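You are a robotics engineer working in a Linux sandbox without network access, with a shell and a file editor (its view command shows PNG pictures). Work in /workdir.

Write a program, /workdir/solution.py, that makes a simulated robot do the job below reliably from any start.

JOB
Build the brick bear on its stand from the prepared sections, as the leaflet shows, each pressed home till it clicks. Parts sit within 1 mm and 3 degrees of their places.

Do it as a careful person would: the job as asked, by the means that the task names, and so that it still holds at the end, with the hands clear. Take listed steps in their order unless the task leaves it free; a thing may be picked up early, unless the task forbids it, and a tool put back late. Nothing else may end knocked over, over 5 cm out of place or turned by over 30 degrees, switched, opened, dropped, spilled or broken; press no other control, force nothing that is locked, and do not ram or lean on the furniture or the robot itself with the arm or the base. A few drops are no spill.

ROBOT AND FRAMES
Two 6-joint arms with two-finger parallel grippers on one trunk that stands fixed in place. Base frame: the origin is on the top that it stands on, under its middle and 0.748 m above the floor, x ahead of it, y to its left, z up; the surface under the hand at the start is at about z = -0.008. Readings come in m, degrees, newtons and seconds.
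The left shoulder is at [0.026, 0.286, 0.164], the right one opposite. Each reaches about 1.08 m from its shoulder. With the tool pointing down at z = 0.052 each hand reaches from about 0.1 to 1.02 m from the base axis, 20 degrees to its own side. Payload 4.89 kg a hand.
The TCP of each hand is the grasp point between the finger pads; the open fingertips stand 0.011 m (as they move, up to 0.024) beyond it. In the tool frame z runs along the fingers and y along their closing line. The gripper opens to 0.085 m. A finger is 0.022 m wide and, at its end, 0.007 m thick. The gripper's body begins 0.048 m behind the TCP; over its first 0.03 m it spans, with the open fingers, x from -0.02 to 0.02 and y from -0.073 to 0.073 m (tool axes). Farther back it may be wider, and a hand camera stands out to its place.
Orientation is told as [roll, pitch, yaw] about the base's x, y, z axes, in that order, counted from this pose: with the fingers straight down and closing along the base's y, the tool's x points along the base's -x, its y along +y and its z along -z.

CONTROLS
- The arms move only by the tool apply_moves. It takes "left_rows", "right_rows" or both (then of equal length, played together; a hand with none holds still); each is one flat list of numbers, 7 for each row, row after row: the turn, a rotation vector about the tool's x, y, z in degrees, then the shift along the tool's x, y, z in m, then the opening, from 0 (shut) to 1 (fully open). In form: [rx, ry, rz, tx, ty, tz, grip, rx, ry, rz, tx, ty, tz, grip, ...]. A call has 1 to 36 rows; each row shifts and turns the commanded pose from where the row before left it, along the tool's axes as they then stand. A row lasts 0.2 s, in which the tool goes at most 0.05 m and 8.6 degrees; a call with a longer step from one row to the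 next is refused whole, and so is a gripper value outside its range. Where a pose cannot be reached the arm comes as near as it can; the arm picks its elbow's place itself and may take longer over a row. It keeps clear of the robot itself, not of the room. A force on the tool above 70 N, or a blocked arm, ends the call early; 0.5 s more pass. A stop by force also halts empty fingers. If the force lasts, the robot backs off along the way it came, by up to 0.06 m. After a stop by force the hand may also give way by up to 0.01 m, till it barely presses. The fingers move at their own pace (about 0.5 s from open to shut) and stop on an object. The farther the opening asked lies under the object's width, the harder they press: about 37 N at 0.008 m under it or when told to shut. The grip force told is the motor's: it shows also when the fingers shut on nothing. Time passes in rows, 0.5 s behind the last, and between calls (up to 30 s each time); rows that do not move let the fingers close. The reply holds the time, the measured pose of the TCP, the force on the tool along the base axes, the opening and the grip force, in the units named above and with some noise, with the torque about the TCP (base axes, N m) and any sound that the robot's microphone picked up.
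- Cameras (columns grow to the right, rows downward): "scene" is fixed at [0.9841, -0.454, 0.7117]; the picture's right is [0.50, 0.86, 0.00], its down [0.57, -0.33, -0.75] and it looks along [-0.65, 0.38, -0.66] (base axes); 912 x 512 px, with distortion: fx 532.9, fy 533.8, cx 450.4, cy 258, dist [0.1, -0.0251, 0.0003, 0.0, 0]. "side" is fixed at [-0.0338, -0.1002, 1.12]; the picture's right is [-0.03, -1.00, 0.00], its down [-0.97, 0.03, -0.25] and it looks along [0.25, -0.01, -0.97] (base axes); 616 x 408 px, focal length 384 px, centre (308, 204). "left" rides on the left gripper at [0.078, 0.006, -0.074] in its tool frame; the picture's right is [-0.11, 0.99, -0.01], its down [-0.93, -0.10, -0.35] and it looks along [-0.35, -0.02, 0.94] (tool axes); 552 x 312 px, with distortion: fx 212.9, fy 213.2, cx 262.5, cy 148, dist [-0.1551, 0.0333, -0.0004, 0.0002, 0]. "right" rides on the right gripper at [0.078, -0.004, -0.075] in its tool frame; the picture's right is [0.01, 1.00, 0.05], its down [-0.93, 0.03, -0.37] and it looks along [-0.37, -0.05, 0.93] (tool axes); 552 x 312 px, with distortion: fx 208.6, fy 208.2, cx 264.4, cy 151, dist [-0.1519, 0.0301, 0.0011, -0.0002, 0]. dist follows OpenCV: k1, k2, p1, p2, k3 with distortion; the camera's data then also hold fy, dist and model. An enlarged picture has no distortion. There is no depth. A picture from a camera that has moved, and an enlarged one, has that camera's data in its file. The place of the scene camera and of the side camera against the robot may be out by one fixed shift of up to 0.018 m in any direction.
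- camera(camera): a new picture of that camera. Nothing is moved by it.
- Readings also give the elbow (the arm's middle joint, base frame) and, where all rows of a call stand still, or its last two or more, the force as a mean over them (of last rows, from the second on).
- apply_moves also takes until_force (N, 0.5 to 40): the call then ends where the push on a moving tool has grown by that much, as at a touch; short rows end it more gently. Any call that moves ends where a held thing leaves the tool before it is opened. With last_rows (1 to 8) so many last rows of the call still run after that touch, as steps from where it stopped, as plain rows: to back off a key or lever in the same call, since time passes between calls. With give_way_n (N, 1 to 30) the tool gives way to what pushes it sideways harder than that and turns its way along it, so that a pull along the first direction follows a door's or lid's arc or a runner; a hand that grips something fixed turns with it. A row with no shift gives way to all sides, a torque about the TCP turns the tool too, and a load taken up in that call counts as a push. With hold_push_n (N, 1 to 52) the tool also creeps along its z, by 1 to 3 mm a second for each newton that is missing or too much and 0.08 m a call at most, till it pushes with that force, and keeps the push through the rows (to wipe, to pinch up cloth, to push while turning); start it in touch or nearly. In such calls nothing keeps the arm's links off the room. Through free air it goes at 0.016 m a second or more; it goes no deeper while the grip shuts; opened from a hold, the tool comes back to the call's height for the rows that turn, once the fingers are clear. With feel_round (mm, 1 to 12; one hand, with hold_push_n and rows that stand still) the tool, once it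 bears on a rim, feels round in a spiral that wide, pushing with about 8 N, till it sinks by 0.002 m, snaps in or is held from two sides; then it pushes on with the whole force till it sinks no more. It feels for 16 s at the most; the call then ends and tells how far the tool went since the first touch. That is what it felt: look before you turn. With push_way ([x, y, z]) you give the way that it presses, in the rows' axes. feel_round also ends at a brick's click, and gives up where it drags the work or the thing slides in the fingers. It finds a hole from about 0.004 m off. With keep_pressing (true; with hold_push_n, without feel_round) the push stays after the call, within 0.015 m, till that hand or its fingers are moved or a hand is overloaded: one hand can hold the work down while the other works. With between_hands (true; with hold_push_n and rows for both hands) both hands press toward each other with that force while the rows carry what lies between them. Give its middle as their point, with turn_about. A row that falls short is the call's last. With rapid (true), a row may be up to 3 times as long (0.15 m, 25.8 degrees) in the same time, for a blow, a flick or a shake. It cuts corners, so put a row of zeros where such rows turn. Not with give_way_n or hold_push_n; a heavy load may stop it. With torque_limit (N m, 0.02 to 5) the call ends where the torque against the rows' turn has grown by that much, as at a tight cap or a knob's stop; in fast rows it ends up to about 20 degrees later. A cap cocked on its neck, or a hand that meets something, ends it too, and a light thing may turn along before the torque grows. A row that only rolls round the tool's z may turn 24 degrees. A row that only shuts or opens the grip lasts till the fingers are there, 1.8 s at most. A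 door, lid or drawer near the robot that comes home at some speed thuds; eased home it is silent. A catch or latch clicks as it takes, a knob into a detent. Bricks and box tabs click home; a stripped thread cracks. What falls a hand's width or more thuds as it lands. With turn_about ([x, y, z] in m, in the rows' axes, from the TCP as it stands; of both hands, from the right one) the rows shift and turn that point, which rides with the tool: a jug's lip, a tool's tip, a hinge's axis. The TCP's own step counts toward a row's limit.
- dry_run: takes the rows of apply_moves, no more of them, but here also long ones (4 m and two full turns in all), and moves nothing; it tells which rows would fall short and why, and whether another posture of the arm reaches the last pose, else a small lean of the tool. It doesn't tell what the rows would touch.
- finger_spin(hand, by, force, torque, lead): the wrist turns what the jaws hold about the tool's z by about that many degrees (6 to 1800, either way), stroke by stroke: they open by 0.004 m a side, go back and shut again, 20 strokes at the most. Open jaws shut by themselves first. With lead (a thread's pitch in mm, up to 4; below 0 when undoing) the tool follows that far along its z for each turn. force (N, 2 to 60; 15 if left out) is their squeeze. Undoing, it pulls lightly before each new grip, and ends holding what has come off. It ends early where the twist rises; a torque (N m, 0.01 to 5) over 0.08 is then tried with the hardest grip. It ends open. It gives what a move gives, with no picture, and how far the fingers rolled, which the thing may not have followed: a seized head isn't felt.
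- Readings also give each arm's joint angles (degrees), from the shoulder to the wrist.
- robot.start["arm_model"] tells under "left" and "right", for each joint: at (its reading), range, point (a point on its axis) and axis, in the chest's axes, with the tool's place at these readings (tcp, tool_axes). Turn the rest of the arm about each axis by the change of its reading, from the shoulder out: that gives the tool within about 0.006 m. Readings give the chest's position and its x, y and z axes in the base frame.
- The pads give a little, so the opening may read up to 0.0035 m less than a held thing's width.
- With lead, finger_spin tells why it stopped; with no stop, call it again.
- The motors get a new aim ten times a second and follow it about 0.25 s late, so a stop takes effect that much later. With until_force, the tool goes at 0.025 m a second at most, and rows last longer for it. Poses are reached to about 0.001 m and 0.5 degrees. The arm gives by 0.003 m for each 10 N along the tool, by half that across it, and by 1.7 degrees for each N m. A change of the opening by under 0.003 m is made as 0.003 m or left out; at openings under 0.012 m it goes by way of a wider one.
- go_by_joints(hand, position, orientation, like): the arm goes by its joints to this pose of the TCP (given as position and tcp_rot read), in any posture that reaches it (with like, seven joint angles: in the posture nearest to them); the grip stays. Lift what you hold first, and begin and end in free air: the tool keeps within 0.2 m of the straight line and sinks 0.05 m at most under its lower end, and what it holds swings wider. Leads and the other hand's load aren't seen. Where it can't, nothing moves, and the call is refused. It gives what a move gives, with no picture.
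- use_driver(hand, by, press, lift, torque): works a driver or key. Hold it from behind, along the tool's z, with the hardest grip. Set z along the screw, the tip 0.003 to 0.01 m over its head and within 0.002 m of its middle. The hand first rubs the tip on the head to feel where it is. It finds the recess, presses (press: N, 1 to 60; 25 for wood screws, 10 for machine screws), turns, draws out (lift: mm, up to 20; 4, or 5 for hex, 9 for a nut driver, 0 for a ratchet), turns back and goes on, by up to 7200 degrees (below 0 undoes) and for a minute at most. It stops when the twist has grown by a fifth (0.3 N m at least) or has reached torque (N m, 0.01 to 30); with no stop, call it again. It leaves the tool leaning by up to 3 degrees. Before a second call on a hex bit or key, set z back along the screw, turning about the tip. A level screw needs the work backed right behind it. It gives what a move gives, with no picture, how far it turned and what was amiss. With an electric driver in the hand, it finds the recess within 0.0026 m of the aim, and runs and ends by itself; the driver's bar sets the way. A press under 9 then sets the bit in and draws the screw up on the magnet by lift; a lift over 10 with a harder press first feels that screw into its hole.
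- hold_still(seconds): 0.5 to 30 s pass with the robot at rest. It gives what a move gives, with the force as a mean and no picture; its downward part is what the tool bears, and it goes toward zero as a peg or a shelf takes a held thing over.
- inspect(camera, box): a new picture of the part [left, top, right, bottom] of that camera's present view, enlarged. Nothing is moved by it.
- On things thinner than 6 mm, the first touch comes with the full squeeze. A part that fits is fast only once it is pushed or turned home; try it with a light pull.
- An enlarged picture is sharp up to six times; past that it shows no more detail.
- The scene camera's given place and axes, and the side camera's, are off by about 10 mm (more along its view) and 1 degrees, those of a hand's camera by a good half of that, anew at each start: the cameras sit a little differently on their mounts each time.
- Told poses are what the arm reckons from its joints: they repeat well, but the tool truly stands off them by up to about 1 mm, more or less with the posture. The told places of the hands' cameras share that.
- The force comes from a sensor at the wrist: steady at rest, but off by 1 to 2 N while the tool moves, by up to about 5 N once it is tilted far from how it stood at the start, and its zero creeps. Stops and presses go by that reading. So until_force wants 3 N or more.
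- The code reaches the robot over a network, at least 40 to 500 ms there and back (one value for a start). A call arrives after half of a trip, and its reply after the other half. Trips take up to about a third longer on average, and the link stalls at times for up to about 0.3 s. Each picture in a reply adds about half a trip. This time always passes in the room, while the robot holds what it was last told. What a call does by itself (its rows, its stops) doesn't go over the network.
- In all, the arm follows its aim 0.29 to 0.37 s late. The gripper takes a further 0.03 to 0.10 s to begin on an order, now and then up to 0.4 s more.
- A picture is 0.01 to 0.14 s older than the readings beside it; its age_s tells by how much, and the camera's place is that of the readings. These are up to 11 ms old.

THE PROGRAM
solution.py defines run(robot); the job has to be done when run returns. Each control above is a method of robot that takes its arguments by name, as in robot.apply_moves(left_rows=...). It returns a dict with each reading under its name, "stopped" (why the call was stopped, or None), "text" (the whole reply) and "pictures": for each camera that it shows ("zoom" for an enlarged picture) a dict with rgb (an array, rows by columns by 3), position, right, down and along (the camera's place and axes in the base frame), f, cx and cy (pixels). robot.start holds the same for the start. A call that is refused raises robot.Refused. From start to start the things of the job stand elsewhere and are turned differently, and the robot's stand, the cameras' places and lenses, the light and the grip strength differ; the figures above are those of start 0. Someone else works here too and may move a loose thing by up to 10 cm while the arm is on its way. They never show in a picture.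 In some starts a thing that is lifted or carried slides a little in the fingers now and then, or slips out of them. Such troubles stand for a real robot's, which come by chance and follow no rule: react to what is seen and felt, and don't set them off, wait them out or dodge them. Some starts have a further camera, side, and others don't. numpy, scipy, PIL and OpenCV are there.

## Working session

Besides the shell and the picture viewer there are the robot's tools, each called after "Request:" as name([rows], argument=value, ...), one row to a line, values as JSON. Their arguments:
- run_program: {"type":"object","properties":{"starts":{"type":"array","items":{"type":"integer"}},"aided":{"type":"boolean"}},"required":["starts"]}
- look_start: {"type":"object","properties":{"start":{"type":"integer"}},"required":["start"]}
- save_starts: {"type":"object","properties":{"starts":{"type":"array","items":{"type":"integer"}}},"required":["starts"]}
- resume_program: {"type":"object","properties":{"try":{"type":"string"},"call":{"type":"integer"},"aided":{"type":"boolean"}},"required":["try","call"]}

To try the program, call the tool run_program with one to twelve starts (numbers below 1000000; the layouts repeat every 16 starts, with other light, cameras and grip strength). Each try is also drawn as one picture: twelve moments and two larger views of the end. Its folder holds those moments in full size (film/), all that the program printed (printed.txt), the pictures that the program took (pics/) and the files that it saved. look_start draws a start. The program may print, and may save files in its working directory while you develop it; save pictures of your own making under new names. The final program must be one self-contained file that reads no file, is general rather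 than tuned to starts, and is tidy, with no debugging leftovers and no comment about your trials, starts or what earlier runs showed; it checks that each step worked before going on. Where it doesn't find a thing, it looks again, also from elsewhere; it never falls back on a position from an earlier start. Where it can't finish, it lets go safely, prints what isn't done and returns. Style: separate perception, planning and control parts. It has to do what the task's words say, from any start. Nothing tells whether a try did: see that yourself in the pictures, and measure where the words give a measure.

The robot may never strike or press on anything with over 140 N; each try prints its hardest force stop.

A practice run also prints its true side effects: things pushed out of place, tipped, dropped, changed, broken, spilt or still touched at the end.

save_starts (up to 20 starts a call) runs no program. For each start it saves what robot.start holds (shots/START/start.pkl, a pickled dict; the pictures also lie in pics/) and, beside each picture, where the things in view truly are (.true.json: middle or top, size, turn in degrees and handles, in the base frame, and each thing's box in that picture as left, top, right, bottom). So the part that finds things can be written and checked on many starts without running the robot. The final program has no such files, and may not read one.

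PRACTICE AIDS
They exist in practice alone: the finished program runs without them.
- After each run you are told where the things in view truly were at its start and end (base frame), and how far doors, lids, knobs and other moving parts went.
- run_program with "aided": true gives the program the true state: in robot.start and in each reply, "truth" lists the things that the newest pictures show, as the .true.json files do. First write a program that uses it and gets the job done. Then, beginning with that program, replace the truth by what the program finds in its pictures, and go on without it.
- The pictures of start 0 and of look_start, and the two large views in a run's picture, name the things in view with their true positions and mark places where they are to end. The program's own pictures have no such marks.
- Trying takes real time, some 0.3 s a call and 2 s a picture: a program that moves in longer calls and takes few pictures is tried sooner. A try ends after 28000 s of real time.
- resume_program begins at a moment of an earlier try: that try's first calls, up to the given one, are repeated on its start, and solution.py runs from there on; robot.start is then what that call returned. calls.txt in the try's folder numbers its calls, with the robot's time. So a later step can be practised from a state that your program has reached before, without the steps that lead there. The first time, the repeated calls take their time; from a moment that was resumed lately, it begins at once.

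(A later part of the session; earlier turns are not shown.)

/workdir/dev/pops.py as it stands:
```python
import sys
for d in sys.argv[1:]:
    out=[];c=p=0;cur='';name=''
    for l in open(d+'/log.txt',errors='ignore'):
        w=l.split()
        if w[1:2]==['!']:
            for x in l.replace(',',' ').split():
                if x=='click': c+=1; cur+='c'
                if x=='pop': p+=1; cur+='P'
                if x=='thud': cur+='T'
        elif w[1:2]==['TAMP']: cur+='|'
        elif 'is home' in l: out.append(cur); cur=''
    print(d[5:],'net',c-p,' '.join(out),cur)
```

Request:
run_program(starts=[63011,64005,65014,66007,67016,68009,69019,70012,71021,72014,73023,74000])

```text
start 63011: the program ran to its end; ended at 1626 s after 993 calls; force stops 0; side effects: none; picture: runs/042_start63011/film.png
truly, at the start (base frame, m): weighted stand middle [0.191, -0.125, 0.0], turned 169.0 degrees; brick bear boot middle [0.172, -0.21, 0.004], turned 83.0 degrees; brick bear boot middle [0.392, -0.057, 0.004], turned 53.0 degrees; brick bear leg middle [0.386, -0.204, 0.001], turned 23.0 degrees; brick bear leg middle [0.277, 0.052, 0.001], turned 12.0 degrees; brick bear hip piece middle [0.182, -0.393, 0.001], turned -173.0 degrees; brick bear chest piece middle [0.25, 0.34, 0.004], turned -100.0 degrees; brick bear scarf middle [0.436, 0.284, -0.002], turned 6.0 degrees; brick bear arm middle [0.435, -0.018, 0.01], turned 91.0 degrees; brick bear arm middle [0.369, 0.01, 0.01], turned 7.0 degrees; brick bear head middle [0.468, 0.162, 0.014], turned -71.0 degrees; brick bear ear middle [0.143, -0.3, 0.0], turned -156.0 degrees; brick bear ear middle [0.329, -0.113, 0.0], turned 111.0 degrees; brick bear hat middle [0.214, 0.034, 0.004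], turned -64.0 degrees; leaflet middle [0.64, -0.125, 0.119], turned -91.0 degrees
truly, at the end (base frame, m): weighted stand middle [0.191, -0.125, 0.0], turned 169.0 degrees; brick bear boot middle [0.216, -0.122, 0.02], turned 169.0 degrees; brick bear boot middle [0.169, -0.112, 0.02], turned 169.0 degrees; brick bear leg middle [0.167, -0.12, 0.043], turned 79.0 degrees; brick bear leg middle [0.214, -0.13, 0.043], turned -101.0 degrees; brick bear hip piece middle [0.191, -0.125, 0.062], turned 169.0 degrees; brick bear chest piece middle [0.191, -0.125, 0.084], turned 169.0 degrees; brick bear scarf middle [0.191, -0.121, 0.104], turned 169.0 degrees; brick bear arm middle [0.151, -0.117, 0.116], turned 169.0 degrees; brick bear arm middle [0.23, -0.133, 0.116], turned -11.0 degrees; brick bear head middle [0.191, -0.121, 0.132], turned 169.0 degrees; brick bear ear middle [0.163, -0.12, 0.164], turned -11.0 degrees; brick bear ear middle [0.218, -0.13, 0.164], turned 169.0 degrees; brick bear hat middle [0.19, -0.125, 0.167], turned 169.0 degrees
Setback: the right arm was stopped: stopped in row 15 (right hand): the held thing left th
Setback: the boot slid in the fingers.
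Setback: the ear is not where it was.
The bear is built.

start 64005: the program ran to its end; ended at 1549 s after 953 calls; force stops 0; side effects: none; picture: runs/042_start64005/film.png
truly, at the start (base frame, m): weighted stand middle [0.355, 0.076, 0.002], turned -85.0 degrees; brick bear boot middle [0.478, 0.335, 0.007], turned 86.0 degrees; brick bear boot middle [0.361, 0.353, 0.007], turned -1.0 degrees; brick bear leg middle [0.262, 0.289, 0.003], turned 155.0 degrees; brick bear leg middle [0.164, -0.081, 0.003], turned -15.0 degrees; brick bear hip piece middle [0.346, 0.231, 0.003], turned 77.0 degrees; brick bear chest piece middle [0.503, 0.244, 0.007], turned 176.0 degrees; brick bear scarf middle [0.317, -0.179, 0.0], turned 92.0 degrees; brick bear arm middle [0.325, -0.107, 0.012], turned 49.0 degrees; brick bear arm middle [0.252, -0.015, 0.012], turned 141.0 degrees; brick bear head middle [0.177, 0.085, 0.016], turned 81.0 degrees; brick bear ear middle [0.212, 0.246, 0.003], turned 139.0 degrees; brick bear ear middle [0.402, -0.166, 0.003], turned -164.0 degrees; brick bear hat middle [0.343, -0.25, 0.006], turned -121.0 degrees; leaflet middle [0.625, -0.023, 0.13], turned -93.0 degrees
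truly, at the end (base frame, m): weighted stand middle [0.356, 0.076, 0.002], turned -85.0 degrees; brick bear boot middle [0.345, 0.099, 0.023], turned -85.0 degrees; brick bear boot middle [0.35, 0.052, 0.023], turned -85.0 degrees; brick bear leg middle [0.358, 0.052, 0.045], turned -175.0 degrees; brick bear leg middle [0.353, 0.1, 0.045], turned 5.0 degrees; brick bear hip piece middle [0.356, 0.076, 0.064], turned -85.0 degrees; brick bear chest piece middle [0.356, 0.076, 0.087], turned -85.0 degrees; brick bear scarf middle [0.352, 0.076, 0.106], turned -85.0 degrees; brick bear arm middle [0.36, 0.036, 0.118], turned -85.0 degrees; brick bear arm middle [0.352, 0.116, 0.118], turned 95.0 degrees; brick bear head middle [0.352, 0.076, 0.135], turned -85.0 degrees; brick bear ear middle [0.359, 0.048, 0.166], turned -85.0 degrees; brick bear ear middle [0.354, 0.104, 0.166], turned 96.0 degrees; brick bear hat middle [0.357, 0.076, 0.169], turned -174.0 degrees
Setback: the hip piece slid in the fingers.
The bear is built.

start 65014: the program ran to its end; ended at 1338 s after 931 calls; force stops 0; side effects: none; picture: runs/042_start65014/film.png
truly, at the start (base frame, m): weighted stand middle [0.335, -0.011, 0.004], turned -178.0 degrees; brick bear boot middle [0.129, 0.255, 0.008], turned -109.0 degrees; brick bear boot middle [0.48, -0.154, 0.008], turned 175.0 degrees; brick bear leg middle [0.192, -0.331, 0.005], turned -175.0 degrees; brick bear leg middle [0.393, -0.165, 0.005], turned 178.0 degrees; brick bear hip piece middle [0.411, -0.339, 0.005], turned -34.0 degrees; brick bear chest piece middle [0.492, 0.078, 0.008], turned 165.0 degrees; brick bear scarf middle [0.482, -0.011, 0.002], turned 158.0 degrees; brick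 bear arm middle [0.319, 0.109, 0.014], turned 124.0 degrees; brick bear arm middle [0.189, 0.19, 0.014], turned -92.0 degrees; brick bear head middle [0.399, 0.218, 0.018], turned -178.0 degrees; brick bear ear middle [0.434, 0.404, 0.004], turned -77.0 degrees; brick bear ear middle [0.277, 0.068, 0.004], turned -154.0 degrees; brick bear hat middle [0.39, 0.324, 0.008], turned 31.0 degrees; leaflet middle [0.648, 0.097, 0.126], turned -90.0 degrees
truly, at the end (base frame, m): weighted stand middle [0.335, -0.011, 0.004], turned -178.0 degrees; brick bear boot middle [0.311, -0.004, 0.024], turned -178.0 degrees; brick bear boot middle [0.359, -0.002, 0.024], turned -178.0 degrees; brick bear leg middle [0.311, -0.012, 0.047], turned -178.0 degrees; brick bear leg middle [0.359, -0.01, 0.047], turned -178.0 degrees; brick bear hip piece middle [0.335, -0.011, 0.066], turned -178.0 degrees; brick bear chest piece middle [0.335, -0.011, 0.088], turned -178.0 degrees; brick bear scarf middle [0.335, -0.007, 0.108], turned -178.0 degrees; brick bear arm middle [0.375, -0.009, 0.12], turned 2.0 degrees; brick bear arm middle [0.295, -0.012, 0.12], turned -178.0 degrees; brick bear head middle [0.335, -0.007, 0.137], turned -178.0 degrees; brick bear ear middle [0.307, -0.012, 0.168], turned 2.0 degrees; brick bear ear middle [0.363, -0.01, 0.168], turned -178.0 degrees; brick bear hat middle [0.335, -0.011, 0.171], turned 2.0 degrees
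The bear is built.

start 66007: the program ran to its end; ended at 1391 s after 902 calls; force stops 0; side effects: none; picture: runs/042_start66007/film.png
truly, at the start (base frame, m): weighted stand middle [0.318, 0.004, 0.005], turned -103.0 degrees; brick bear boot middle [0.217, 0.172, 0.009], turned 62.0 degrees; brick bear boot middle [0.393, 0.238, 0.009], turned 8.0 degrees; brick bear leg middle [0.338, 0.352, 0.006], turned -145.0 degrees; brick bear leg middle [0.438, -0.152, 0.006], turned -23.0 degrees; brick bear hip piece middle [0.309, -0.29, 0.006], turned -47.0 degrees; brick bear chest piece middle [0.503, 0.141, 0.009], turned -67.0 degrees; brick bear scarf middle [0.251, -0.138, 0.003], turned 43.0 degrees; brick bear arm middle [0.256, 0.449, 0.015], turned -103.0 degrees; brick bear arm middle [0.281, 0.169, 0.015], turned 144.0 degrees; brick bear head middle [0.44, -0.036, 0.019], turned 125.0 degrees; brick bear ear middle [0.429, 0.082, 0.005], turned -3.0 degrees; brick bear ear middle [0.514, -0.276, 0.005], turned 21.0 degrees; brick bear hat middle [0.347, -0.178, 0.009], turned -81.0 degrees; leaflet middle [0.656, -0.01, 0.125], turned -93.0 degrees
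truly, at the end (base frame, m): weighted stand middle [0.318, 0.004, 0.005], turned -103.0 degrees; brick bear boot middle [0.304, -0.017, 0.025], turned -103.0 degrees; brick bear boot middle [0.315, 0.03, 0.025], turned -103.0 degrees; brick bear leg middle [0.312, -0.019, 0.048], turned -103.0 degrees; brick bear leg middle [0.323, 0.028, 0.048], turned 77.0 degrees; brick bear hip piece middle [0.318, 0.004, 0.067], turned -103.0 degrees; brick bear chest piece middle [0.318, 0.004, 0.089], turned -103.0 degrees; brick bear scarf middle [0.314, 0.005, 0.109], turned -103.0 degrees; brick bear arm middle [0.309, -0.035, 0.121], turned -103.0 degrees; brick bear arm middle [0.327, 0.043, 0.121], turned 77.0 degrees; brick bear head middle [0.314, 0.005, 0.137], turned -103.0 degrees; brick bear ear middle [0.324, 0.032, 0.169], turned -103.0 degrees; brick bear ear middle [0.311, -0.023, 0.169], turned -103.0 degrees; brick bear hat middle [0.318, 0.004, 0.172], turned -103.0 degrees
The bear is built.

start 67016: the program ran to its end; ended at 2138 s after 1440 calls; force stops 0; side effects: none; picture: runs/042_start67016/film.png
truly, at the start (base frame, m): weighted stand middle [0.183, -0.139, 0.0], turned 130.0 degrees; brick bear boot middle [0.525, 0.272, 0.005], turned 91.0 degrees; brick bear boot middle [0.342, -0.198, 0.005], turned 27.0 degrees; brick bear leg middle [0.298, 0.232, 0.002], turned 3.0 degrees; brick bear leg middle [0.378, 0.058, 0.002], turned 39.0 degrees; brick bear hip piece middle [0.485, -0.214, 0.002], turned -80.0 degrees; brick bear chest piece middle [0.264, 0.053, 0.005], turned -158.0 degrees; brick bear scarf middle [0.113, -0.289, -0.002], turned -57.0 degrees; brick bear arm middle [0.299, -0.139, 0.01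], turned 20.0 degrees; brick bear arm middle [0.17, -0.023, 0.01], turned -34.0 degrees; brick bear head middle [0.357, 0.15, 0.014], turned 95.0 degrees; brick bear ear middle [0.323, -0.361, 0.001], turned 65.0 degrees; brick bear ear middle [0.377, -0.136, 0.001], turned 67.0 degrees; brick bear hat middle [0.458, -0.329, 0.004], turned 146.0 degrees; leaflet middle [0.678, -0.116, 0.131], turned -89.0 degrees
truly, at the end (base frame, m): weighted stand middle [0.183, -0.139, 0.0], turned 130.0 degrees; brick bear boot middle [0.205, -0.152, 0.021], turned 130.0 degrees; brick bear boot middle [0.174, -0.115, 0.021], turned 130.0 degrees; brick bear leg middle [0.168, -0.121, 0.043], turned -50.0 degrees; brick bear leg middle [0.199, -0.158, 0.043], turned 40.0 degrees; brick bear hip piece middle [0.183, -0.139, 0.063], turned 130.0 degrees; brick bear chest piece middle [0.183, -0.139, 0.085], turned 130.0 degrees; brick bear scarf middle [0.186, -0.137, 0.104], turned 130.0 degrees; brick bear arm middle [0.158, -0.108, 0.116], turned 129.0 degrees; brick bear arm middle [0.209, -0.17, 0.116], turned -50.0 degrees; brick bear head middle [0.187, -0.137, 0.133], turned 130.0 degrees; brick bear ear middle [0.201, -0.161, 0.164], turned -50.0 degrees; brick bear ear middle [0.166, -0.118, 0.164], turned 130.0 degrees; brick bear hat middle [0.184, -0.139, 0.167], turned 40.0 degrees
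Setback: the boot slid in the fingers.
Not done: a joint that was not heard to click shut.

start 68009: the program ran to its end; ended at 1494 s after 1028 calls; force stops 0; side effects: none; picture: runs/042_start68009/film.png
truly, at the start (base frame, m): weighted stand middle [0.163, 0.121, 0.003], turned 76.0 degrees; brick bear boot middle [0.208, -0.027, 0.008], turned 53.0 degrees; brick bear boot middle [0.332, 0.277, 0.008], turned 4.0 degrees; brick bear leg middle [0.366, 0.151, 0.004], turned 10.0 degrees; brick bear leg middle [0.414, -0.044, 0.004], turned 23.0 degrees; brick bear hip piece middle [0.423, 0.362, 0.004], turned 74.0 degrees; brick bear chest piece middle [0.442, 0.076, 0.008], turned -92.0 degrees; brick bear scarf middle [0.215, -0.202, 0.001], turned 106.0 degrees; brick bear arm middle [0.38, 0.292, 0.013], turned -119.0 degrees; brick bear arm middle [0.152, 0.29, 0.013], turned -92.0 degrees; brick bear head middle [0.298, 0.058, 0.017], turned 173.0 degrees; brick bear ear middle [0.297, 0.141, 0.004], turned -95.0 degrees; brick bear ear middle [0.321, -0.247, 0.004], turned -86.0 degrees; brick bear hat middle [0.213, 0.34, 0.007], turned -161.0 degrees; leaflet middle [0.66, 0.03, 0.13], turned -94.0 degrees
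truly, at the end (base frame, m): weighted stand middle [0.163, 0.121, 0.003], turned 76.0 degrees; brick bear boot middle [0.165, 0.096, 0.024], turned 76.0 degrees; brick bear boot middle [0.177, 0.143, 0.024], turned 76.0 degrees; brick bear leg middle [0.169, 0.144, 0.046], turned 76.0 degrees; brick bear leg middle [0.158, 0.098, 0.046], turned 76.0 degrees; brick bear hip piece middle [0.163, 0.121, 0.065], turned 76.0 degrees; brick bear chest piece middle [0.163, 0.121, 0.088], turned 76.0 degrees; brick bear scarf middle [0.167, 0.12, 0.107], turned 76.0 degrees; brick bear arm middle [0.154, 0.082, 0.119], turned -104.0 degrees; brick bear arm middle [0.173, 0.16, 0.119], turned 76.0 degrees; brick bear head middle [0.167, 0.12, 0.136], turned 76.0 degrees; brick bear ear middle [0.157, 0.094, 0.167], turned -104.0 degrees; brick bear ear middle [0.17, 0.148, 0.167], turned 76.0 degrees; brick bear hat middle [0.163, 0.121, 0.17], turned -14.0 degrees
Setback: the boot slid in the fingers.
Setback: the hip piece slid in the fingers.
Setback: the hat slid in the fingers.
The bear is built.

start 69019: the program ran to its end; ended at 1619 s after 1080 calls; force stops 0; side effects: none; picture: runs/042_start69019/film.png
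truly, at the start (base frame, m): weighted stand middle [0.123, 0.242, 0.005], turned 162.0 degrees; brick bear boot middle [0.331, 0.077, 0.01], turned 33.0 degrees; brick bear boot middle [0.394, -0.325, 0.01], turned 31.0 degrees; brick bear leg middle [0.231, -0.011, 0.007], turned -119.0 degrees; brick bear leg middle [0.383, -0.2, 0.007], turned 101.0 degrees; brick bear hip piece middle [0.431, -0.042, 0.007], turned 79.0 degrees; brick bear chest piece middle [0.439, 0.232, 0.01], turned 2.0 degrees; brick bear scarf middle [0.3, -0.104, 0.004], turned 56.0 degrees; brick bear arm middle [0.307, -0.018, 0.016], turned 158.0 degrees; brick bear arm middle [0.243, 0.38, 0.016], turned -13.0 degrees; brick bear head middle [0.288, 0.176, 0.02], turned -14.0 degrees; brick bear ear middle [0.382, 0.308, 0.006], turned 3.0 degrees; brick bear ear middle [0.13, 0.109, 0.006], turned -163.0 degrees; brick bear hat middle [0.223, -0.132, 0.009], turned -89.0 degrees; leaflet middle [0.618, 0.068, 0.129], turned -86.0 degrees
truly, at the end (base frame, m): weighted stand middle [0.123, 0.242, 0.005], turned 162.0 degrees; brick bear boot middle [0.148, 0.242, 0.026], turned 162.0 degrees; brick bear boot middle [0.103, 0.257, 0.026], turned 162.0 degrees; brick bear leg middle [0.146, 0.234, 0.049], turned 162.0 degrees; brick bear leg middle [0.1, 0.249, 0.049], turned -108.0 degrees; brick bear hip piece middle [0.123, 0.242, 0.068], turned 162.0 degrees; brick bear chest piece middle [0.123, 0.242, 0.09], turned 162.0 degrees; brick bear scarf middle [0.124, 0.245, 0.109], turned 162.0 degrees; brick bear arm middle [0.161, 0.229, 0.121], turned -18.0 degrees; brick bear arm middle [0.085, 0.254, 0.121], turned 162.0 degrees; brick bear head middle [0.124, 0.245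, 0.138], turned 162.0 degrees; brick bear ear middle [0.096, 0.25, 0.169], turned 162.0 degrees; brick bear ear middle [0.15, 0.233, 0.169], turned 162.0 degrees; brick bear hat middle [0.123, 0.242, 0.173], turned -18.0 degrees
Setback: the leg slid in the fingers.
Setback: the hip piece slid in the fingers.
Setback: the arm slid in the fingers.
Setback: the right arm was stopped: stopped in row 5 (right hand): the held thing left the
Setback: the hat slid in the fingers.
The bear is built.

start 70012: the program ran to its end; ended at 1526 s after 965 calls; force stops 0; side effects: none; picture: runs/042_start70012/film.png
truly, at the start (base frame, m): weighted stand middle [0.293, 0.008, 0.008], turned 98.0 degrees; brick bear boot middle [0.192, -0.254, 0.013], turned -41.0 degrees; brick bear boot middle [0.365, -0.163, 0.013], turned -14.0 degrees; brick bear leg middle [0.357, 0.356, 0.01], turned 33.0 degrees; brick bear leg middle [0.218, 0.352, 0.01], turned 25.0 degrees; brick bear hip piece middle [0.412, 0.022, 0.01], turned -44.0 degrees; brick bear chest piece middle [0.276, -0.148, 0.013], turned 125.0 degrees; brick bear scarf middle [0.467, 0.184, 0.007], turned -54.0 degrees; brick bear arm middle [0.515, 0.335, 0.019], turned 164.0 degrees; brick bear arm middle [0.127, 0.053, 0.019], turned -136.0 degrees; brick bear head middle [0.325, 0.285, 0.023], turned -7.0 degrees; brick bear ear middle [0.289, 0.15, 0.009], turned 114.0 degrees; brick bear ear middle [0.413, -0.3, 0.009], turned 121.0 degrees; brick bear hat middle [0.123, 0.25, 0.012], turned -149.0 degrees; leaflet middle [0.638, 0.054, 0.14], turned -93.0 degrees
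truly, at the end (base frame, m): weighted stand middle [0.292, 0.008, 0.008], turned 98.0 degrees; brick bear boot middle [0.297, 0.033, 0.029], turned 98.0 degrees; brick bear boot middle [0.304, -0.015, 0.029], turned 98.0 degrees; brick bear leg middle [0.289, 0.032, 0.051], turned -82.0 degrees; brick bear hip piece middle [0.293, 0.008, 0.071], turned 98.0 degrees; brick bear chest piece middle [0.293, 0.008, 0.093], turned 98.0 degrees; brick bear scarf middle [0.297, 0.009, 0.112], turned 98.0 degrees; brick bear arm middle [0.299, -0.031, 0.124], turned -82.0 degrees; brick bear arm middle [0.287, 0.048, 0.124], turned 98.0 degrees; brick bear head middle [0.297, 0.009, 0.141], turned 98.0 degrees; brick bear ear middle [0.297, -0.02, 0.172], turned -82.0 degrees; brick bear ear middle [0.289, 0.036, 0.172], turned -82.0 degrees; brick bear hat middle [0.293, 0.008, 0.175], turned 99.0 degrees
Setback: the left arm was stopped: stopped in row 7 (left hand): the held thing left the t
Setback: the left arm was stopped: stopped in row 8 (left hand): the held thing left the t
Setback: the head lies otherwise than was planned for.
The bear is built.

start 71021: the program ran to its end; ended at 1597 s after 1029 calls; force stops 0; side effects: none; picture: runs/042_start71021/film.png
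truly, at the start (base frame, m): weighted stand middle [0.388, -0.263, 0.006], turned -163.0 degrees; brick bear boot middle [0.242, 0.037, 0.011], turned -98.0 degrees; brick bear boot middle [0.395, 0.177, 0.011], turned 37.0 degrees; brick bear leg middle [0.037, -0.251, 0.008], turned 26.0 degrees; brick bear leg middle [0.226, -0.146, 0.008], turned -25.0 degrees; brick bear hip piece middle [0.393, 0.263, 0.008], turned -94.0 degrees; brick bear chest piece middle [0.398, -0.058, 0.011], turned 121.0 degrees; brick bear scarf middle [0.318, 0.01, 0.005], turned 125.0 degrees; brick bear arm middle [0.253, -0.396, 0.017], turned 77.0 degrees; brick bear arm middle [0.21, -0.043, 0.017], turned 120.0 degrees; brick bear head middle [0.039, 0.129, 0.021], turned 28.0 degrees; brick bear ear middle [0.152, 0.152, 0.007], turned 9.0 degrees; brick bear ear middle [0.291, 0.31, 0.007], turned 108.0 degrees; brick bear hat middle [0.215, 0.219, 0.01], turned 2.0 degrees; leaflet middle [0.569, 0.088, 0.121], turned -84.0 degrees
truly, at the end (base frame, m): weighted stand middle [0.388, -0.263, 0.006], turned -164.0 degrees; brick bear boot middle [0.409, -0.249, 0.027], turned -164.0 degrees; brick bear boot middle [0.363, -0.262, 0.027], turned -164.0 degrees; brick bear leg middle [0.411, -0.256, 0.049], turned 16.0 degrees; brick bear leg middle [0.365, -0.27, 0.049], turned -74.0 degrees; brick bear hip piece middle [0.388, -0.263, 0.069], turned -164.0 degrees; brick bear chest piece middle [0.388, -0.263, 0.091], turned -164.0 degrees; brick bear scarf middle [0.387, -0.259, 0.11], turned -164.0 degrees; brick bear arm middle [0.35, -0.274, 0.122], turned -163.0 degrees; brick bear arm middle [0.426, -0.251, 0.122], turned 16.0 degrees; brick bear head middle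 [0.387, -0.259, 0.139], turned -164.0 degrees; brick bear ear middle [0.415, -0.255, 0.17], turned 16.0 degrees; brick bear ear middle [0.361, -0.271, 0.17], turned 16.0 degrees; brick bear hat middle [0.388, -0.263, 0.173], turned -74.0 degrees
Setback: the right arm was stopped: stopped in row 12 (right hand): the held thing left th
Setback: the right arm was stopped: stopped in row 28 (right hand): the held thing left th
Setback: the hip piece slid in the fingers.
Setback: the arm slid in the fingers.
The bear is built.

start 72014: the program ran to its end; ended at 1627 s after 947 calls; force stops 0; side effects: none; picture: runs/042_start72014/film.png
truly, at the start (base frame, m): weighted stand middle [0.22, 0.115, -0.001], turned -57.0 degrees; brick bear boot middle [0.267, -0.166, 0.004], turned -54.0 degrees; brick bear boot middle [0.382, -0.014, 0.004], turned -91.0 degrees; brick bear leg middle [0.436, 0.184, 0.001], turned 37.0 degrees; brick bear leg middle [0.33, 0.17, 0.001], turned 169.0 degrees; brick bear hip piece middle [0.49, 0.456, 0.001], turned 64.0 degrees; brick bear chest piece middle [0.167, -0.057, 0.004], turned -62.0 degrees; brick bear scarf middle [0.453, -0.145, -0.002], turned -6.0 degrees; brick bear arm middle [0.345, 0.447, 0.01], turned 5.0 degrees; brick bear arm middle [0.358, -0.157, 0.01], turned -12.0 degrees; brick bear head middle [0.197, 0.309, 0.014], turned 125.0 degrees; brick bear ear middle [0.353, 0.299, 0.0], turned 13.0 degrees; brick bear ear middle [0.377, 0.053, 0.0], turned -144.0 degrees; brick bear hat middle [0.43, 0.319, 0.003], turned -104.0 degrees; leaflet middle [0.63, 0.09, 0.132], turned -93.0 degrees
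truly, at the end (base frame, m): weighted stand middle [0.22, 0.114, -0.001], turned -57.0 degrees; brick bear boot middle [0.226, 0.09, 0.02], turned -57.0 degrees; brick bear boot middle [0.2, 0.13, 0.02], turned -57.0 degrees; brick bear leg middle [0.233, 0.094, 0.043], turned 123.0 degrees; brick bear leg middle [0.207, 0.134, 0.043], turned -147.0 degrees; brick bear hip piece middle [0.22, 0.114, 0.062], turned -57.0 degrees; brick bear chest piece middle [0.22, 0.114, 0.084], turned -57.0 degrees; brick bear scarf middle [0.217, 0.112, 0.103], turned -57.0 degrees; brick bear arm middle [0.242, 0.081, 0.115], turned -57.0 degrees; brick bear arm middle [0.199, 0.148, 0.115], turned 123.0 degrees; brick bear head middle [0.217, 0.112, 0.132], turned -57.0 degrees; brick bear ear middle [0.236, 0.091, 0.163], turned -57.0 degrees; brick bear ear middle [0.206, 0.138, 0.163], turned 123.0 degrees; brick bear hat middle [0.221, 0.114, 0.166], turned -147.0 degrees
Setback: the left arm was stopped: stopped in row 17 (left hand): the held thing left the 
Setback: the scarf slid in the fingers.
The bear is built.

start 73023: the program ran to its end; ended at 1756 s after 978 calls; force stops 0; side effects: none; picture: runs/042_start73023/film.png
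truly, at the start (base frame, m): weighted stand middle [0.315, -0.236, 0.008], turned 89.0 degrees; brick bear boot middle [0.386, 0.27, 0.013], turned 13.0 degrees; brick bear boot middle [0.3, -0.073, 0.013], turned 164.0 degrees; brick bear leg middle [0.32, 0.11, 0.01], turned -71.0 degrees; brick bear leg middle [0.268, 0.018, 0.01], turned 153.0 degrees; brick bear hip piece middle [0.183, 0.049, 0.01], turned -75.0 degrees; brick bear chest piece middle [0.458, 0.135, 0.013], turned -22.0 degrees; brick bear scarf middle [0.234, -0.444, 0.006], turned 28.0 degrees; brick bear arm middle [0.232, 0.3, 0.018], turned -19.0 degrees; brick bear arm middle [0.31, 0.35, 0.018], turned 68.0 degrees; brick bear head middle [0.398, -0.023, 0.022], turned -48.0 degrees; brick bear ear middle [0.127, -0.243, 0.009], turned 65.0 degrees; brick bear ear middle [0.169, -0.209, 0.009], turned -141.0 degrees; brick bear hat middle [0.444, -0.216, 0.012], turned -19.0 degrees; leaflet middle [0.598, -0.123, 0.128], turned -90.0 degrees
truly, at the end (base frame, m): weighted stand middle [0.315, -0.236, 0.008], turned 90.0 degrees; brick bear boot middle [0.323, -0.212, 0.029], turned 90.0 degrees; brick bear boot middle [0.323, -0.26, 0.029], turned 90.0 degrees; brick bear leg middle [0.315, -0.212, 0.051], turned 90.0 degrees; brick bear leg middle [0.315, -0.26, 0.051], turned 90.0 degrees; brick bear hip piece middle [0.315, -0.236, 0.07], turned 90.0 degrees; brick bear chest piece middle [0.315, -0.236, 0.093], turned 90.0 degrees; brick bear scarf middle [0.319, -0.236, 0.112], turned 90.0 degrees; brick bear arm middle [0.315, -0.276, 0.124], turned -90.0 degrees; brick bear arm middle [0.315, -0.196, 0.124], turned 90.0 degrees; brick bear head middle [0.319, -0.236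, 0.141], turned 90.0 degrees; brick bear ear middle [0.315, -0.208, 0.172], turned -90.0 degrees; brick bear ear middle [0.315, -0.264, 0.172], turned -90.0 degrees; brick bear hat middle [0.315, -0.236, 0.175], turned 180.0 degrees
The bear is built.

start 74000: the program ran to its end; ended at 1689 s after 1124 calls; force stops 0; side effects: none; picture: runs/042_start74000/film.png
truly, at the start (base frame, m): weighted stand middle [0.253, -0.107, 0.001], turned -91.0 degrees; brick bear boot middle [0.292, -0.001, 0.005], turned 31.0 degrees; brick bear boot middle [0.14, 0.273, 0.005], turned -129.0 degrees; brick bear leg middle [0.099, -0.001, 0.002], turned -149.0 degrees; brick bear leg middle [0.256, -0.298, 0.002], turned -48.0 degrees; brick bear hip piece middle [0.52, -0.385, 0.002], turned 131.0 degrees; brick bear chest piece middle [0.425, 0.262, 0.005], turned -111.0 degrees; brick bear scarf middle [0.186, -0.328, -0.001], turned -162.0 degrees; brick bear arm middle [0.156, -0.191, 0.011], turned -95.0 degrees; brick bear arm middle [0.412, -0.173, 0.011], turned -149.0 degrees; brick bear head middle [0.406, 0.061, 0.015], turned -105.0 degrees; brick bear ear middle [0.244, 0.053, 0.001], turned 119.0 degrees; brick bear ear middle [0.285, -0.238, 0.001], turned -129.0 degrees; brick bear hat middle [0.072, -0.263, 0.005], turned -34.0 degrees; leaflet middle [0.574, -0.025, 0.118], turned -92.0 degrees
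truly, at the end (base frame, m): weighted stand middle [0.252, -0.107, 0.001], turned -91.0 degrees; brick bear boot middle [0.245, -0.083, 0.021], turned -91.0 degrees; brick bear boot middle [0.244, -0.131, 0.021], turned -91.0 degrees; brick bear leg middle [0.252, -0.131, 0.044], turned 89.0 degrees; brick bear leg middle [0.253, -0.083, 0.044], turned -1.0 degrees; brick bear hip piece middle [0.252, -0.107, 0.063], turned -91.0 degrees; brick bear chest piece middle [0.252, -0.107, 0.085], turned -91.0 degrees; brick bear scarf middle [0.248, -0.107, 0.105], turned -91.0 degrees; brick bear arm middle [0.251, -0.147, 0.117], turned -91.0 degrees; brick bear arm middle [0.253, -0.067, 0.117], turned 89.0 degrees; brick bear head middle [0.248, -0.107, 0.133], turned -91.0 degrees; brick bear ear middle [0.252, -0.079, 0.165], turned 89.0 degrees; brick bear ear middle [0.251, -0.135, 0.165], turned -91.0 degrees; brick bear hat middle [0.252, -0.107, 0.168], turned 179.0 degrees
Setback: the leg slipped out of the fingers.
Setback: the leg slid in the fingers.
Setback: the arm slid in the fingers.
The bear is built.
```

```bash
cd /workdir; mkdir -p bak/src042; cp src/*.py bak/src042/; python3 dev/pops.py runs/042*; grep -an "STEP\|click\|pop\|TAMPED\|INSERTED\|Setback" runs/042_start67016/log.txt | cut -c1-100 | head -70
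```

```text
042_start63011 net 13 c| c| c| c| c| c| c| c| c| c| c| c| c| 
042_start64005 net 13 c| c| c| c| c| c| c| c| c| c| c| c| c| 
042_start65014 net 13 c| c| c| |c c| c| c| c| c| c| c| c| c| 
042_start66007 net 13 c| c| c| c| c| c| c| c| c| c| cP|c c| c| 
042_start67016 net 12 c| c| c| c| P|c |c| ||c |c| ||c| |||c| |c| ||c| |||c| |||
042_start68009 net 13 |c c| c| c| c| c| c| c| c| c| c| c| c| 
042_start69019 net 13 c| c| c| c| c| c| c| c| c| c| c| c| c| 
042_start70012 net 13 c| c| c| c| c| c| c| cP|c c| c| c| PPccc| c| 
042_start71021 net 13 c| Tc| c| c| c| c| c| c| c| c| c| c| c| 
042_start72014 net 13 c| c| c| c| Tc| c| c| c| c| c| |c c| c| 
042_start73023 net 13 c| c| c| c| c| c| c| c| c| c| c| c| c| 
042_start74000 net 13 c| c| c| c| c| c| c| c| c| c| c| c| c| 
65:227 STEP first boot
70:264 ## Setback: the boot slid in the fingers.
75:279 STEP first boot
104:338 ! left None click [-0.62 2.04 9.93]
107:339 INSERTED True
124:370 TAMPED True 1
126:372 STEP second boot
143:418 ! left None click [-0.74 -2.34 8.15]
146:419 INSERTED True
162:449 TAMPED True 1
164:450 STEP first leg
179:488 ! left None click [ 0.84 -0.76 7.79]
182:489 INSERTED True
199:521 TAMPED True 1
201:522 STEP second leg
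215:560 ! left None click [-1.74 -1.23 5.31]
218:562 INSERTED True
234:591 TAMPED True 1
236:592 STEP hip piece
257:643 INSERTED True
258:645 ! left None pop [ 0.19 -0.35 -0.45]
270:667 ! left None click [-0.84 0.53 15.26]
278:677 TAMPED True 0
280:678 STEP chest piece
303:720 TAMPED True 0
331:778 ! left None click [-0.55 -0.32 15.6 ]
334:780 INSERTED True
352:813 TAMPED True 1
354:815 STEP scarf
376:854 TAMPED True 1
398:910 INSERTED True
410:933 ! left None click [-1.04 -0.03 17.37]
417:942 TAMPED True 1
419:943 STEP first arm
446:986 TAMPED True 1
477:1050 ! left None click [ 0.8 -0.35 9.13]
480:1052 INSERTED True
497:1083 TAMPED True 1
499:1084 STEP second arm
519:1120 TAMPED True 1
538:1157 TAMPED True 1
556:1208 ! left None click [0.6 2.21 7.89]
559:1210 INSERTED True
576:1241 TAMPED True 1
578:1242 STEP head
599:1279 TAMPED True 1
617:1313 TAMPED True 1
635:1349 TAMPED True 1
655:1401 ! left None click [-0.64 1.81 14.5 ]
658:1402 INSERTED True
677:1436 TAMPED True 1
679:1438 STEP first ear
702:1479 TAMPED True 1
728:1535 ! left None click [-0.24 2.01 8.67]
731:1536 INSERTED True
748:1567 TAMPED True 1
750:1568 STEP second ear
775:1611 TAMPED True 1
793:1644 TAMPED True 1
876:1789 ! left None click [-0.17 2.16 9.11]
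879:1790 INSERTED True
895:1819 TAMPED True 1
897:1821 STEP hat
918:1859 TAMPED True 1
935:1891 TAMPED True 1
953:1924 TAMPED True 1
983:1984 ! left None click [ 0.56 3.02 11.59]
986:1986 INSERTED True
1004:2018 TAMPED True 1
1027:2059 TAMPED True 1
```

```bash
cd /workdir; sed -n '236,304p;320,352p' runs/042_start67016/log.txt | cut -c1-100; grep -a -B8 -A14 "pop" runs/041_start55019/log.txt | cut -c1-100 | head -120
```

```text
592 STEP hip piece
592 PICK left hip piece ([484.8, -213.3, -8.9], -79.9, 0.0) roll 146 lean 0 1
599 id 48 [484.0, -208.0] 1 0 ('hip piece', ([484.8, -213.5, -9.4], -79.8, 0.1), '0.78 2.54')
613 inhand 49 [ 0.55 0.16 -0.47 -0.01 -0.16 -0.13]
616 bear [-0.36 -0.13 -0.09 0. -0. -0.04] 0.85
619 inhand 50 [-0.03 -0.01 -0.13 -0. -0. 0.02]
621 hover [-0.27 -0.04 7.71] [-0.11 0.15 -0.26] [-0.4 -0.06 -1.21]
624 hover [0.77 0.28 3.41] [ 0.39 -0.15 0.24] [-0.05 0.41 0.24]
625 hover [0.83 0.35 3.41] [ 0.39 -0.15 0.24] [-0.1 0.41 0.16]
627 push [0.91 0.29 2.21] [ 0.39 -0.15 0.24] [ 0.05 -0.39 0.17]
628 push [0.85 0.21 1.51] [ 0.29 -0.15 0.24] [-0.15 -0.38 0.83]
630 push [0.77 0.28 1.51] [ 0.29 -0.25 0.24] [-0.02 -0.35 3.09]
631 push [0.77 0.28 1.41] [ 0.29 -0.25 0.24] [ 1. -0.6 7.95]
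633 press [0.77 0.28 1.51] [ 0.29 -0.25 0.24] [ 0.02 -0.4 3.43]
634 slides [0.14 0.15 1.01] [ 0.39 -0.35 0.14] [ 2.39 -0.01 2.82]
636 push [0.14 0.15 1.01] [ 0.39 -0.25 0.14] [ 1.15 -0.35 5.67]
637 push [0.14 0.15 1.01] [ 0.39 -0.25 0.14] [ 2.84 -0.84 10.5 ]
639 push [0.16 0. 1.01] [ 0.49 -0.05 0.14] [ 1.95 0.38 14.5 ]
640 push [0.28 0.16 0.01] [0.29 0.05 0.14] [ 1.64 -1.88 17.05]
642 push [ 0.28 0.16 -0.09] [0.29 0.05 0.14] [-0.7 -0.5 18.5]
643 press [ 0.28 0.16 -0.09] [ 0.39 -0.05 0.14] [ 0.93 -0.33 2.45]
643 INSERTED True
645 ! left None pop [ 0.19 -0.35 -0.45]
645 TAMP
650 hover [0.22 0.33 4.9 ] [ 0. -0.2 0.07] [-0.22 0.48 -0.86]
653 hover [-0.56 -0.45 4.1 ] [ 0. -0.2 0.07] [-0.23 0.13 0.16]
655 hover [-0.56 -0.45 4.1 ] [ 0. -0.2 0.07] [-0.21 0.19 0.19]
656 push [-0.37 -0.22 3.2 ] [ 0. -0.2 0.07] [ 0.04 -0.42 0.05]
658 push [-0.5 -0.37 2.1 ] [ 0. -0.2 0.07] [-0.18 -0.69 -0.76]
659 push [-0.23 -0.21 1.1 ] [ 0. -0.2 0.07] [ 0.42 -0.64 -0.32]
661 push [-0.23 -0.21 0.4 ] [ 0. -0.2 0.07] [-0.06 -0.7 0.62]
662 push [-0.16 -0.13 0.3 ] [ 0. -0.2 0.07] [ 0.4 -0.89 2.58]
664 push [-0.16 -0.13 0.3 ] [ 0. -0.2 0.07] [ 1.76 -1.29 7.23]
665 push [-0.09 -0.19 0.2 ] [0.1 0. 0.07] [ 0.56 -0.03 11.46]
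667 ! left None click [-0.84 0.53 15.26]
667 push [-0.23 -0.21 0. ] [0.1 0. 0.07] [ 1.38 -0.36 15.93]
668 push [-0.23 -0.21 -0.1 ] [0.1 0. 0.07] [ 3.07 -0.4 20.98]
670 push [-0.09 -0.19 -0.1 ] [0.2 0.1 0.07] [ 1.4 0.82 25.18]
671 push [-0.21 -0.35 -0.2 ] [0.1 0.3 0.07] [ 1.36 -0.59 29.65]
673 push [-0.15 -0.27 -0.1 ] [0.1 0.2 0.07] [ 2.01 -1.76 32.42]
674 push [ 0. -0.4 -0.2] [0.3 0.5 0.07] [ 1.5 1.12 36.56]
676 press [-0.07 -0.33 0.1 ] [-0.1 -0. 0.07] [ 0.76 -0.54 3.72]
677 TAMPED True 0
677 ## The hip piece is home.
678 STEP chest piece
681 SCAN ('left', ([183.1, -138.8, 280.0], 129.8, 179.9))
681 spots 51 1
681 id 52 [220.0, -137.0] 7 0 ('bear', ([182.9, -138.0, -8.7], 129.6, 0.1), '0.82 1.88')
681 spots 53 0
687 TAMP
693 hover [-0.03 -0.14 29.66] [ 0.2 -0.1 -0.07] [-0.37 0.68 -0.9 ]
696 hover [0.28 0.03 3.76] [-0.2 0.1 -0.07] [ 0.13 -0. 0.3 ]
697 hover [0.28 0.03 3.76] [-0.2 0.1 -0.07] [0.15 0.01 0.34]
699 push [0.28 0.03 3.76] [-0.2 0.1 -0.07] [-0.04 -0.03 -0.01]
700 push [0.28 0.03 1.96] [-0.2 0.1 -0.07] [-0.02 -0.78 -0.13]
702 push [0.55 0.2 0.96] [-0.2 0.1 -0.07] [ 0.04 -0.77 -0.07]
704 push [0.28 0.03 0.26] [-0.2 0.1 -0.07] [ 0.12 -1.17 0.01]
705 push [0.28 0.03 0.06] [-0.2 0.1 -0.07] [ 0.24 -1.16 2.21]
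706 push [ 0.28 0.03 -0.04] [-0.2 0.1 -0.07] [ 1.02 -1.41 5.41]
708 push [ 0.22 -0.05 -0.14] [-0.1 0. -0.07] [ 3.86 0.23 10.42]
710 push [ 0.29 0.03 -0.14] [-0.1 0.3 -0.07] [ 0.65 -0.45 14.66]
711 push [ 0.36 -0.04 -0.24] [-0.1 0.3 -0.07] [ 1.72 -0.85 19.42]
712 push [ 0.36 -0.04 -0.24] [ 0. 0.5 -0.07] [ 0.24 0.49 23.78]
714 push [ 0.36 -0.04 -0.74] [ 0. 0.5 -0.07] [ 1.42 0.18 28.63]
716 push [ 0.3 -0.11 -0.84] [ 0.2 0.5 -0.07] [ 1.37 -2.37 32.99]
717 push [ 0.38 -0.18 -0.84] [ 0.4 0.5 -0.07] [ 0.93 1.2 35.21]
718 press [ 0.08 -0.06 -0.34] [ 0.1 -0.1 -0.07] [-0.08 -0.43 4.75]
720 TAMPED True 0
720 PICK left chest piece ([263.8, 53.3, -8.9], -158.3, 0.0) roll 64 lean 0 1
762 push [ 0.07 -0.14 0.64] [ 0.1 0.15 -0.08] [-0.21 -0.01 12.36]
764 push [ 0.14 -0.2 0.54] [ 0.1 0.25 -0.08] [ 1.03 -0.34 17.23]
765 push [ 0.14 -0.2 0.44] [ 0.1 0.25 -0.08] [ 1.7 -0.49 19.55]
766 press [ 0.08 -0.28 0.44] [ 0.2 0.15 -0.08] [-1.47 3.07 3.7 ]
768 find_studs [ 0.08 -0.28 0.44] [ 0.2 0.15 -0.08] [-1.56 3.14 3.08]
770 slides [ 0. -0.22 0.44] [ 0.1 0.15 -0.08] [-0.15 -0.76 3.43]
771 slides [ 0. -0.22 0.44] [ 0. 0.05 -0.08] [-0.1 -0.78 3.44]
772 slides [0.12 0.08 0.44] [-0.1 0.15 -0.08] [-1.55 -2.3 3.25]
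774 push [0.04 0.14 0.44] [-0.1 0.05 -0.08] [ 1.39 -1.23 8.29]
776 push [0.04 0.14 0.44] [ 0. 0.05 -0.08] [ 2.91 -1.65 13.22]
777 push [0.05 0. 0.34] [ 0.1 0.15 -0.08] [ 1.18 -0.33 17.52]
778 ! left None click [-0.55 -0.32 15.6 ]
778 push [-0.09 -0.01 -1.26] [ 0.1 0.25 -0.08] [ 0.92 -0.27 16.5 ]
780 press [-0.04 0.21 -1.26] [ 0. 0.25 -0.08] [-1.52 -2.71 3.87]
780 INSERTED True
782 TAMP
788 hover [-0.48 -0.28 5. ] [ 0.1 -0.2 -0.1] [-0.85 0.13 -1.04]
791 hover [0.37 0.44 4. ] [ 0.1 -0.2 -0.1] [ 0.2 0.04 -0.13]
792 hover [0.37 0.44 4. ] [ 0.1 -0.2 -0.1] [ 0.17 0.04 -0.14]
794 push [0.22 0.56 3. ] [ 0.1 -0.2 -0.1] [0.04 0.19 0.95]
796 push [0.35 0.72 1.8 ] [ 0.1 -0.2 -0.1] [0.04 0.36 1.11]
797 push [0.3 0.5 0.8] [ 0.1 -0.2 -0.1] [-0.32 0.67 0.58]
798 push [0.09 0.41 0.3 ] [ 0.1 -0.2 -0.1] [0.04 0.53 1.76]
800 push [0.09 0.41 0.2 ] [ 0.1 -0.1 -0.1] [1.09 0.17 5.89]
802 push [0.09 0.41 0.1 ] [ 0.1 -0.1 -0.1] [ 2.52 -0.23 10.65]
803 push [0.17 0.34 0.1 ] [ 0.2 -0. -0.1] [ 1.06 1.01 15. ]
805 push [0.31 0.36 0.1 ] [0.1 0.4 0.3] [ 0.53 -1.53 19.34]
806 push [ 0.31 0.36 -0. ] [0.2 0.3 0.3] [ 3.06 -0.1 24.04]
808 push [ 0.39 0.29 -0. ] [0.2 0.6 0.3] [ 0.17 -0.72 28.11]
809 push [ 0.39 0.29 -0.1 ] [0.2 0.6 0.3] [ 1.03 -1.01 32.62]
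811 push [ 0.39 0.29 -0.1 ] [0.2 0.6 0.3] [ 1.8 -1.21 35.21]
812 press [0.24 0.28 0.2 ] [0.1 0.1 0.4] [ 0.29 -0.23 1.98]
813 TAMPED True 1
551 push [ 0.16 -0.18 -0.3 ] [0. 0.1 0.17] [ 0.03 -0.2 2.44]
553 push [ 0.19 -0.27 -0.3 ] [0. 0.1 0.17] [0.04 0.69 5.65]
554 push [ 0.25 -0.14 -0.4 ] [-0.2 0.1 0.17] [ 0.08 -1.12 9.16]
556 push [ 0.09 -0.3 -0.4 ] [-0.1 0.1 0.17] [-0.09 3.56 14.6 ]
557 push [ 0.21 -0.68 -0.4 ] [-0.4 0.1 0.17] [ 0.02 0.62 18.01]
559 push [ 0.17 -1.22 -0.5 ] [-0.7 0.1 0.17] [ 0.06 -0.95 21.25]
560 push [-0.15 -1.53 -0.7 ] [-0.8 0.1 0.17] [ 0.13 -2.63 23.09]
562 push [-0.12 -1.63 -0.8 ] [-0.6 0.1 0.17] [ 0.05 1.25 26.45]
563 ! right None pop [0.66 2.47 3.9 ]
563 press [ 0.12 -0.4 0.1 ] [-0.2 0.1 0.17] [ 0.2 -2.68 4.3 ]
564 TAMPED True 0
564 ## The first leg is home.
566 STEP second leg
569 SCAN ('right', ([123.8, 241.1, 280.0], 164.1, 179.9))
569 spots 50 3
569 id 51 [133.0, 578.0] 9 0 None
569 spots 52 3
569 id 52 [448.0, -580.0] 9 0 None
569 spots 53 3
569 id 53 [108.0, 248.0] 9 0 ('bear', ([123.6, 241.7, -3.1], 162.2, 0.1), '0.78 2.53')
569 spots 54 2
579 TAMP
585 hover [ 0.45 -0.09 30.59] [-0.2 0.2 0.15] [0.08 0.3 0.08]
--
819 push [0.01 1.8 1.4 ] [-0.1 0.22 0.21] [0.1 0.29 2.97]
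820 push [0.04 1.71 1.4 ] [-0.1 0.32 0.21] [0.27 1.55 7.52]
822 push [0.13 1.74 1.4 ] [-0.3 0.32 0.21] [ 0.43 -0.48 11.41]
824 push [0.22 1.45 1.3 ] [-0.4 0.22 0.21] [ 0.1 0.12 15.53]
825 push [0.15 1.01 1. ] [-0.4 -0.08 0.41] [-1.13 1.18 17.02]
826 push [0.15 1.01 0.8 ] [-0.5 -0.08 0.41] [-1.06 2.33 19.86]
828 press [0.31 1.17 0.9 ] [-0.3 -0.08 0.21] [-0.21 -2.09 4.67]
830 find_studs [0.25 1.36 0.9 ] [-0.3 -0.08 0.21] [-0.15 -1.43 4.75]
831 ! right None pop [ 0.37 -0.44 3.16]
831 slides [0.19 1.23 0.9 ] [-0.2 0.02 0.21] [-0.61 -0.14 3.2 ]
833 slides [0.24 0.41 0.6 ] [0.1 0.12 0.21] [0.32 1.32 3.3 ]
834 slides [0.24 0.41 0.6 ] [0.1 0.12 0.21] [2.41 3.09 3.77]
836 push [0.36 0.34 0.6 ] [0.1 0.22 0.21] [0.33 5.04 8.2 ]
837 ! right None click [-0.4 -0.26 11.47]
837 push [0.4 0.56 0.5 ] [-0.3 0.32 0.11] [ 0.18 -0.08 11.51]
839 push [0.3 0.53 0.2 ] [-0.4 0.12 0.11] [-0.24 0.55 15.61]
840 push [ 0.49 0.59 -0. ] [-0.3 0.32 0.01] [ 0.21 1.96 19.91]
842 press [ 0.4 0.56 -0. ] [-0. 0.22 0.01] [2.7 3.24 4.12]
842 INSERTED True
844 TAMP
849 hover [ 0.66 -0.16 4.8 ] [ 0. -0.1 -0.06] [-0.1 -0.15 -0.11]
852 hover [ 0.63 -0.07 4.8 ] [ 0. -0.1 -0.06] [0.14 0.33 0.1 ]
854 hover [ 0.63 -0.07 4.8 ] [ 0. -0.1 -0.06] [0.14 0.31 0.11]
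```

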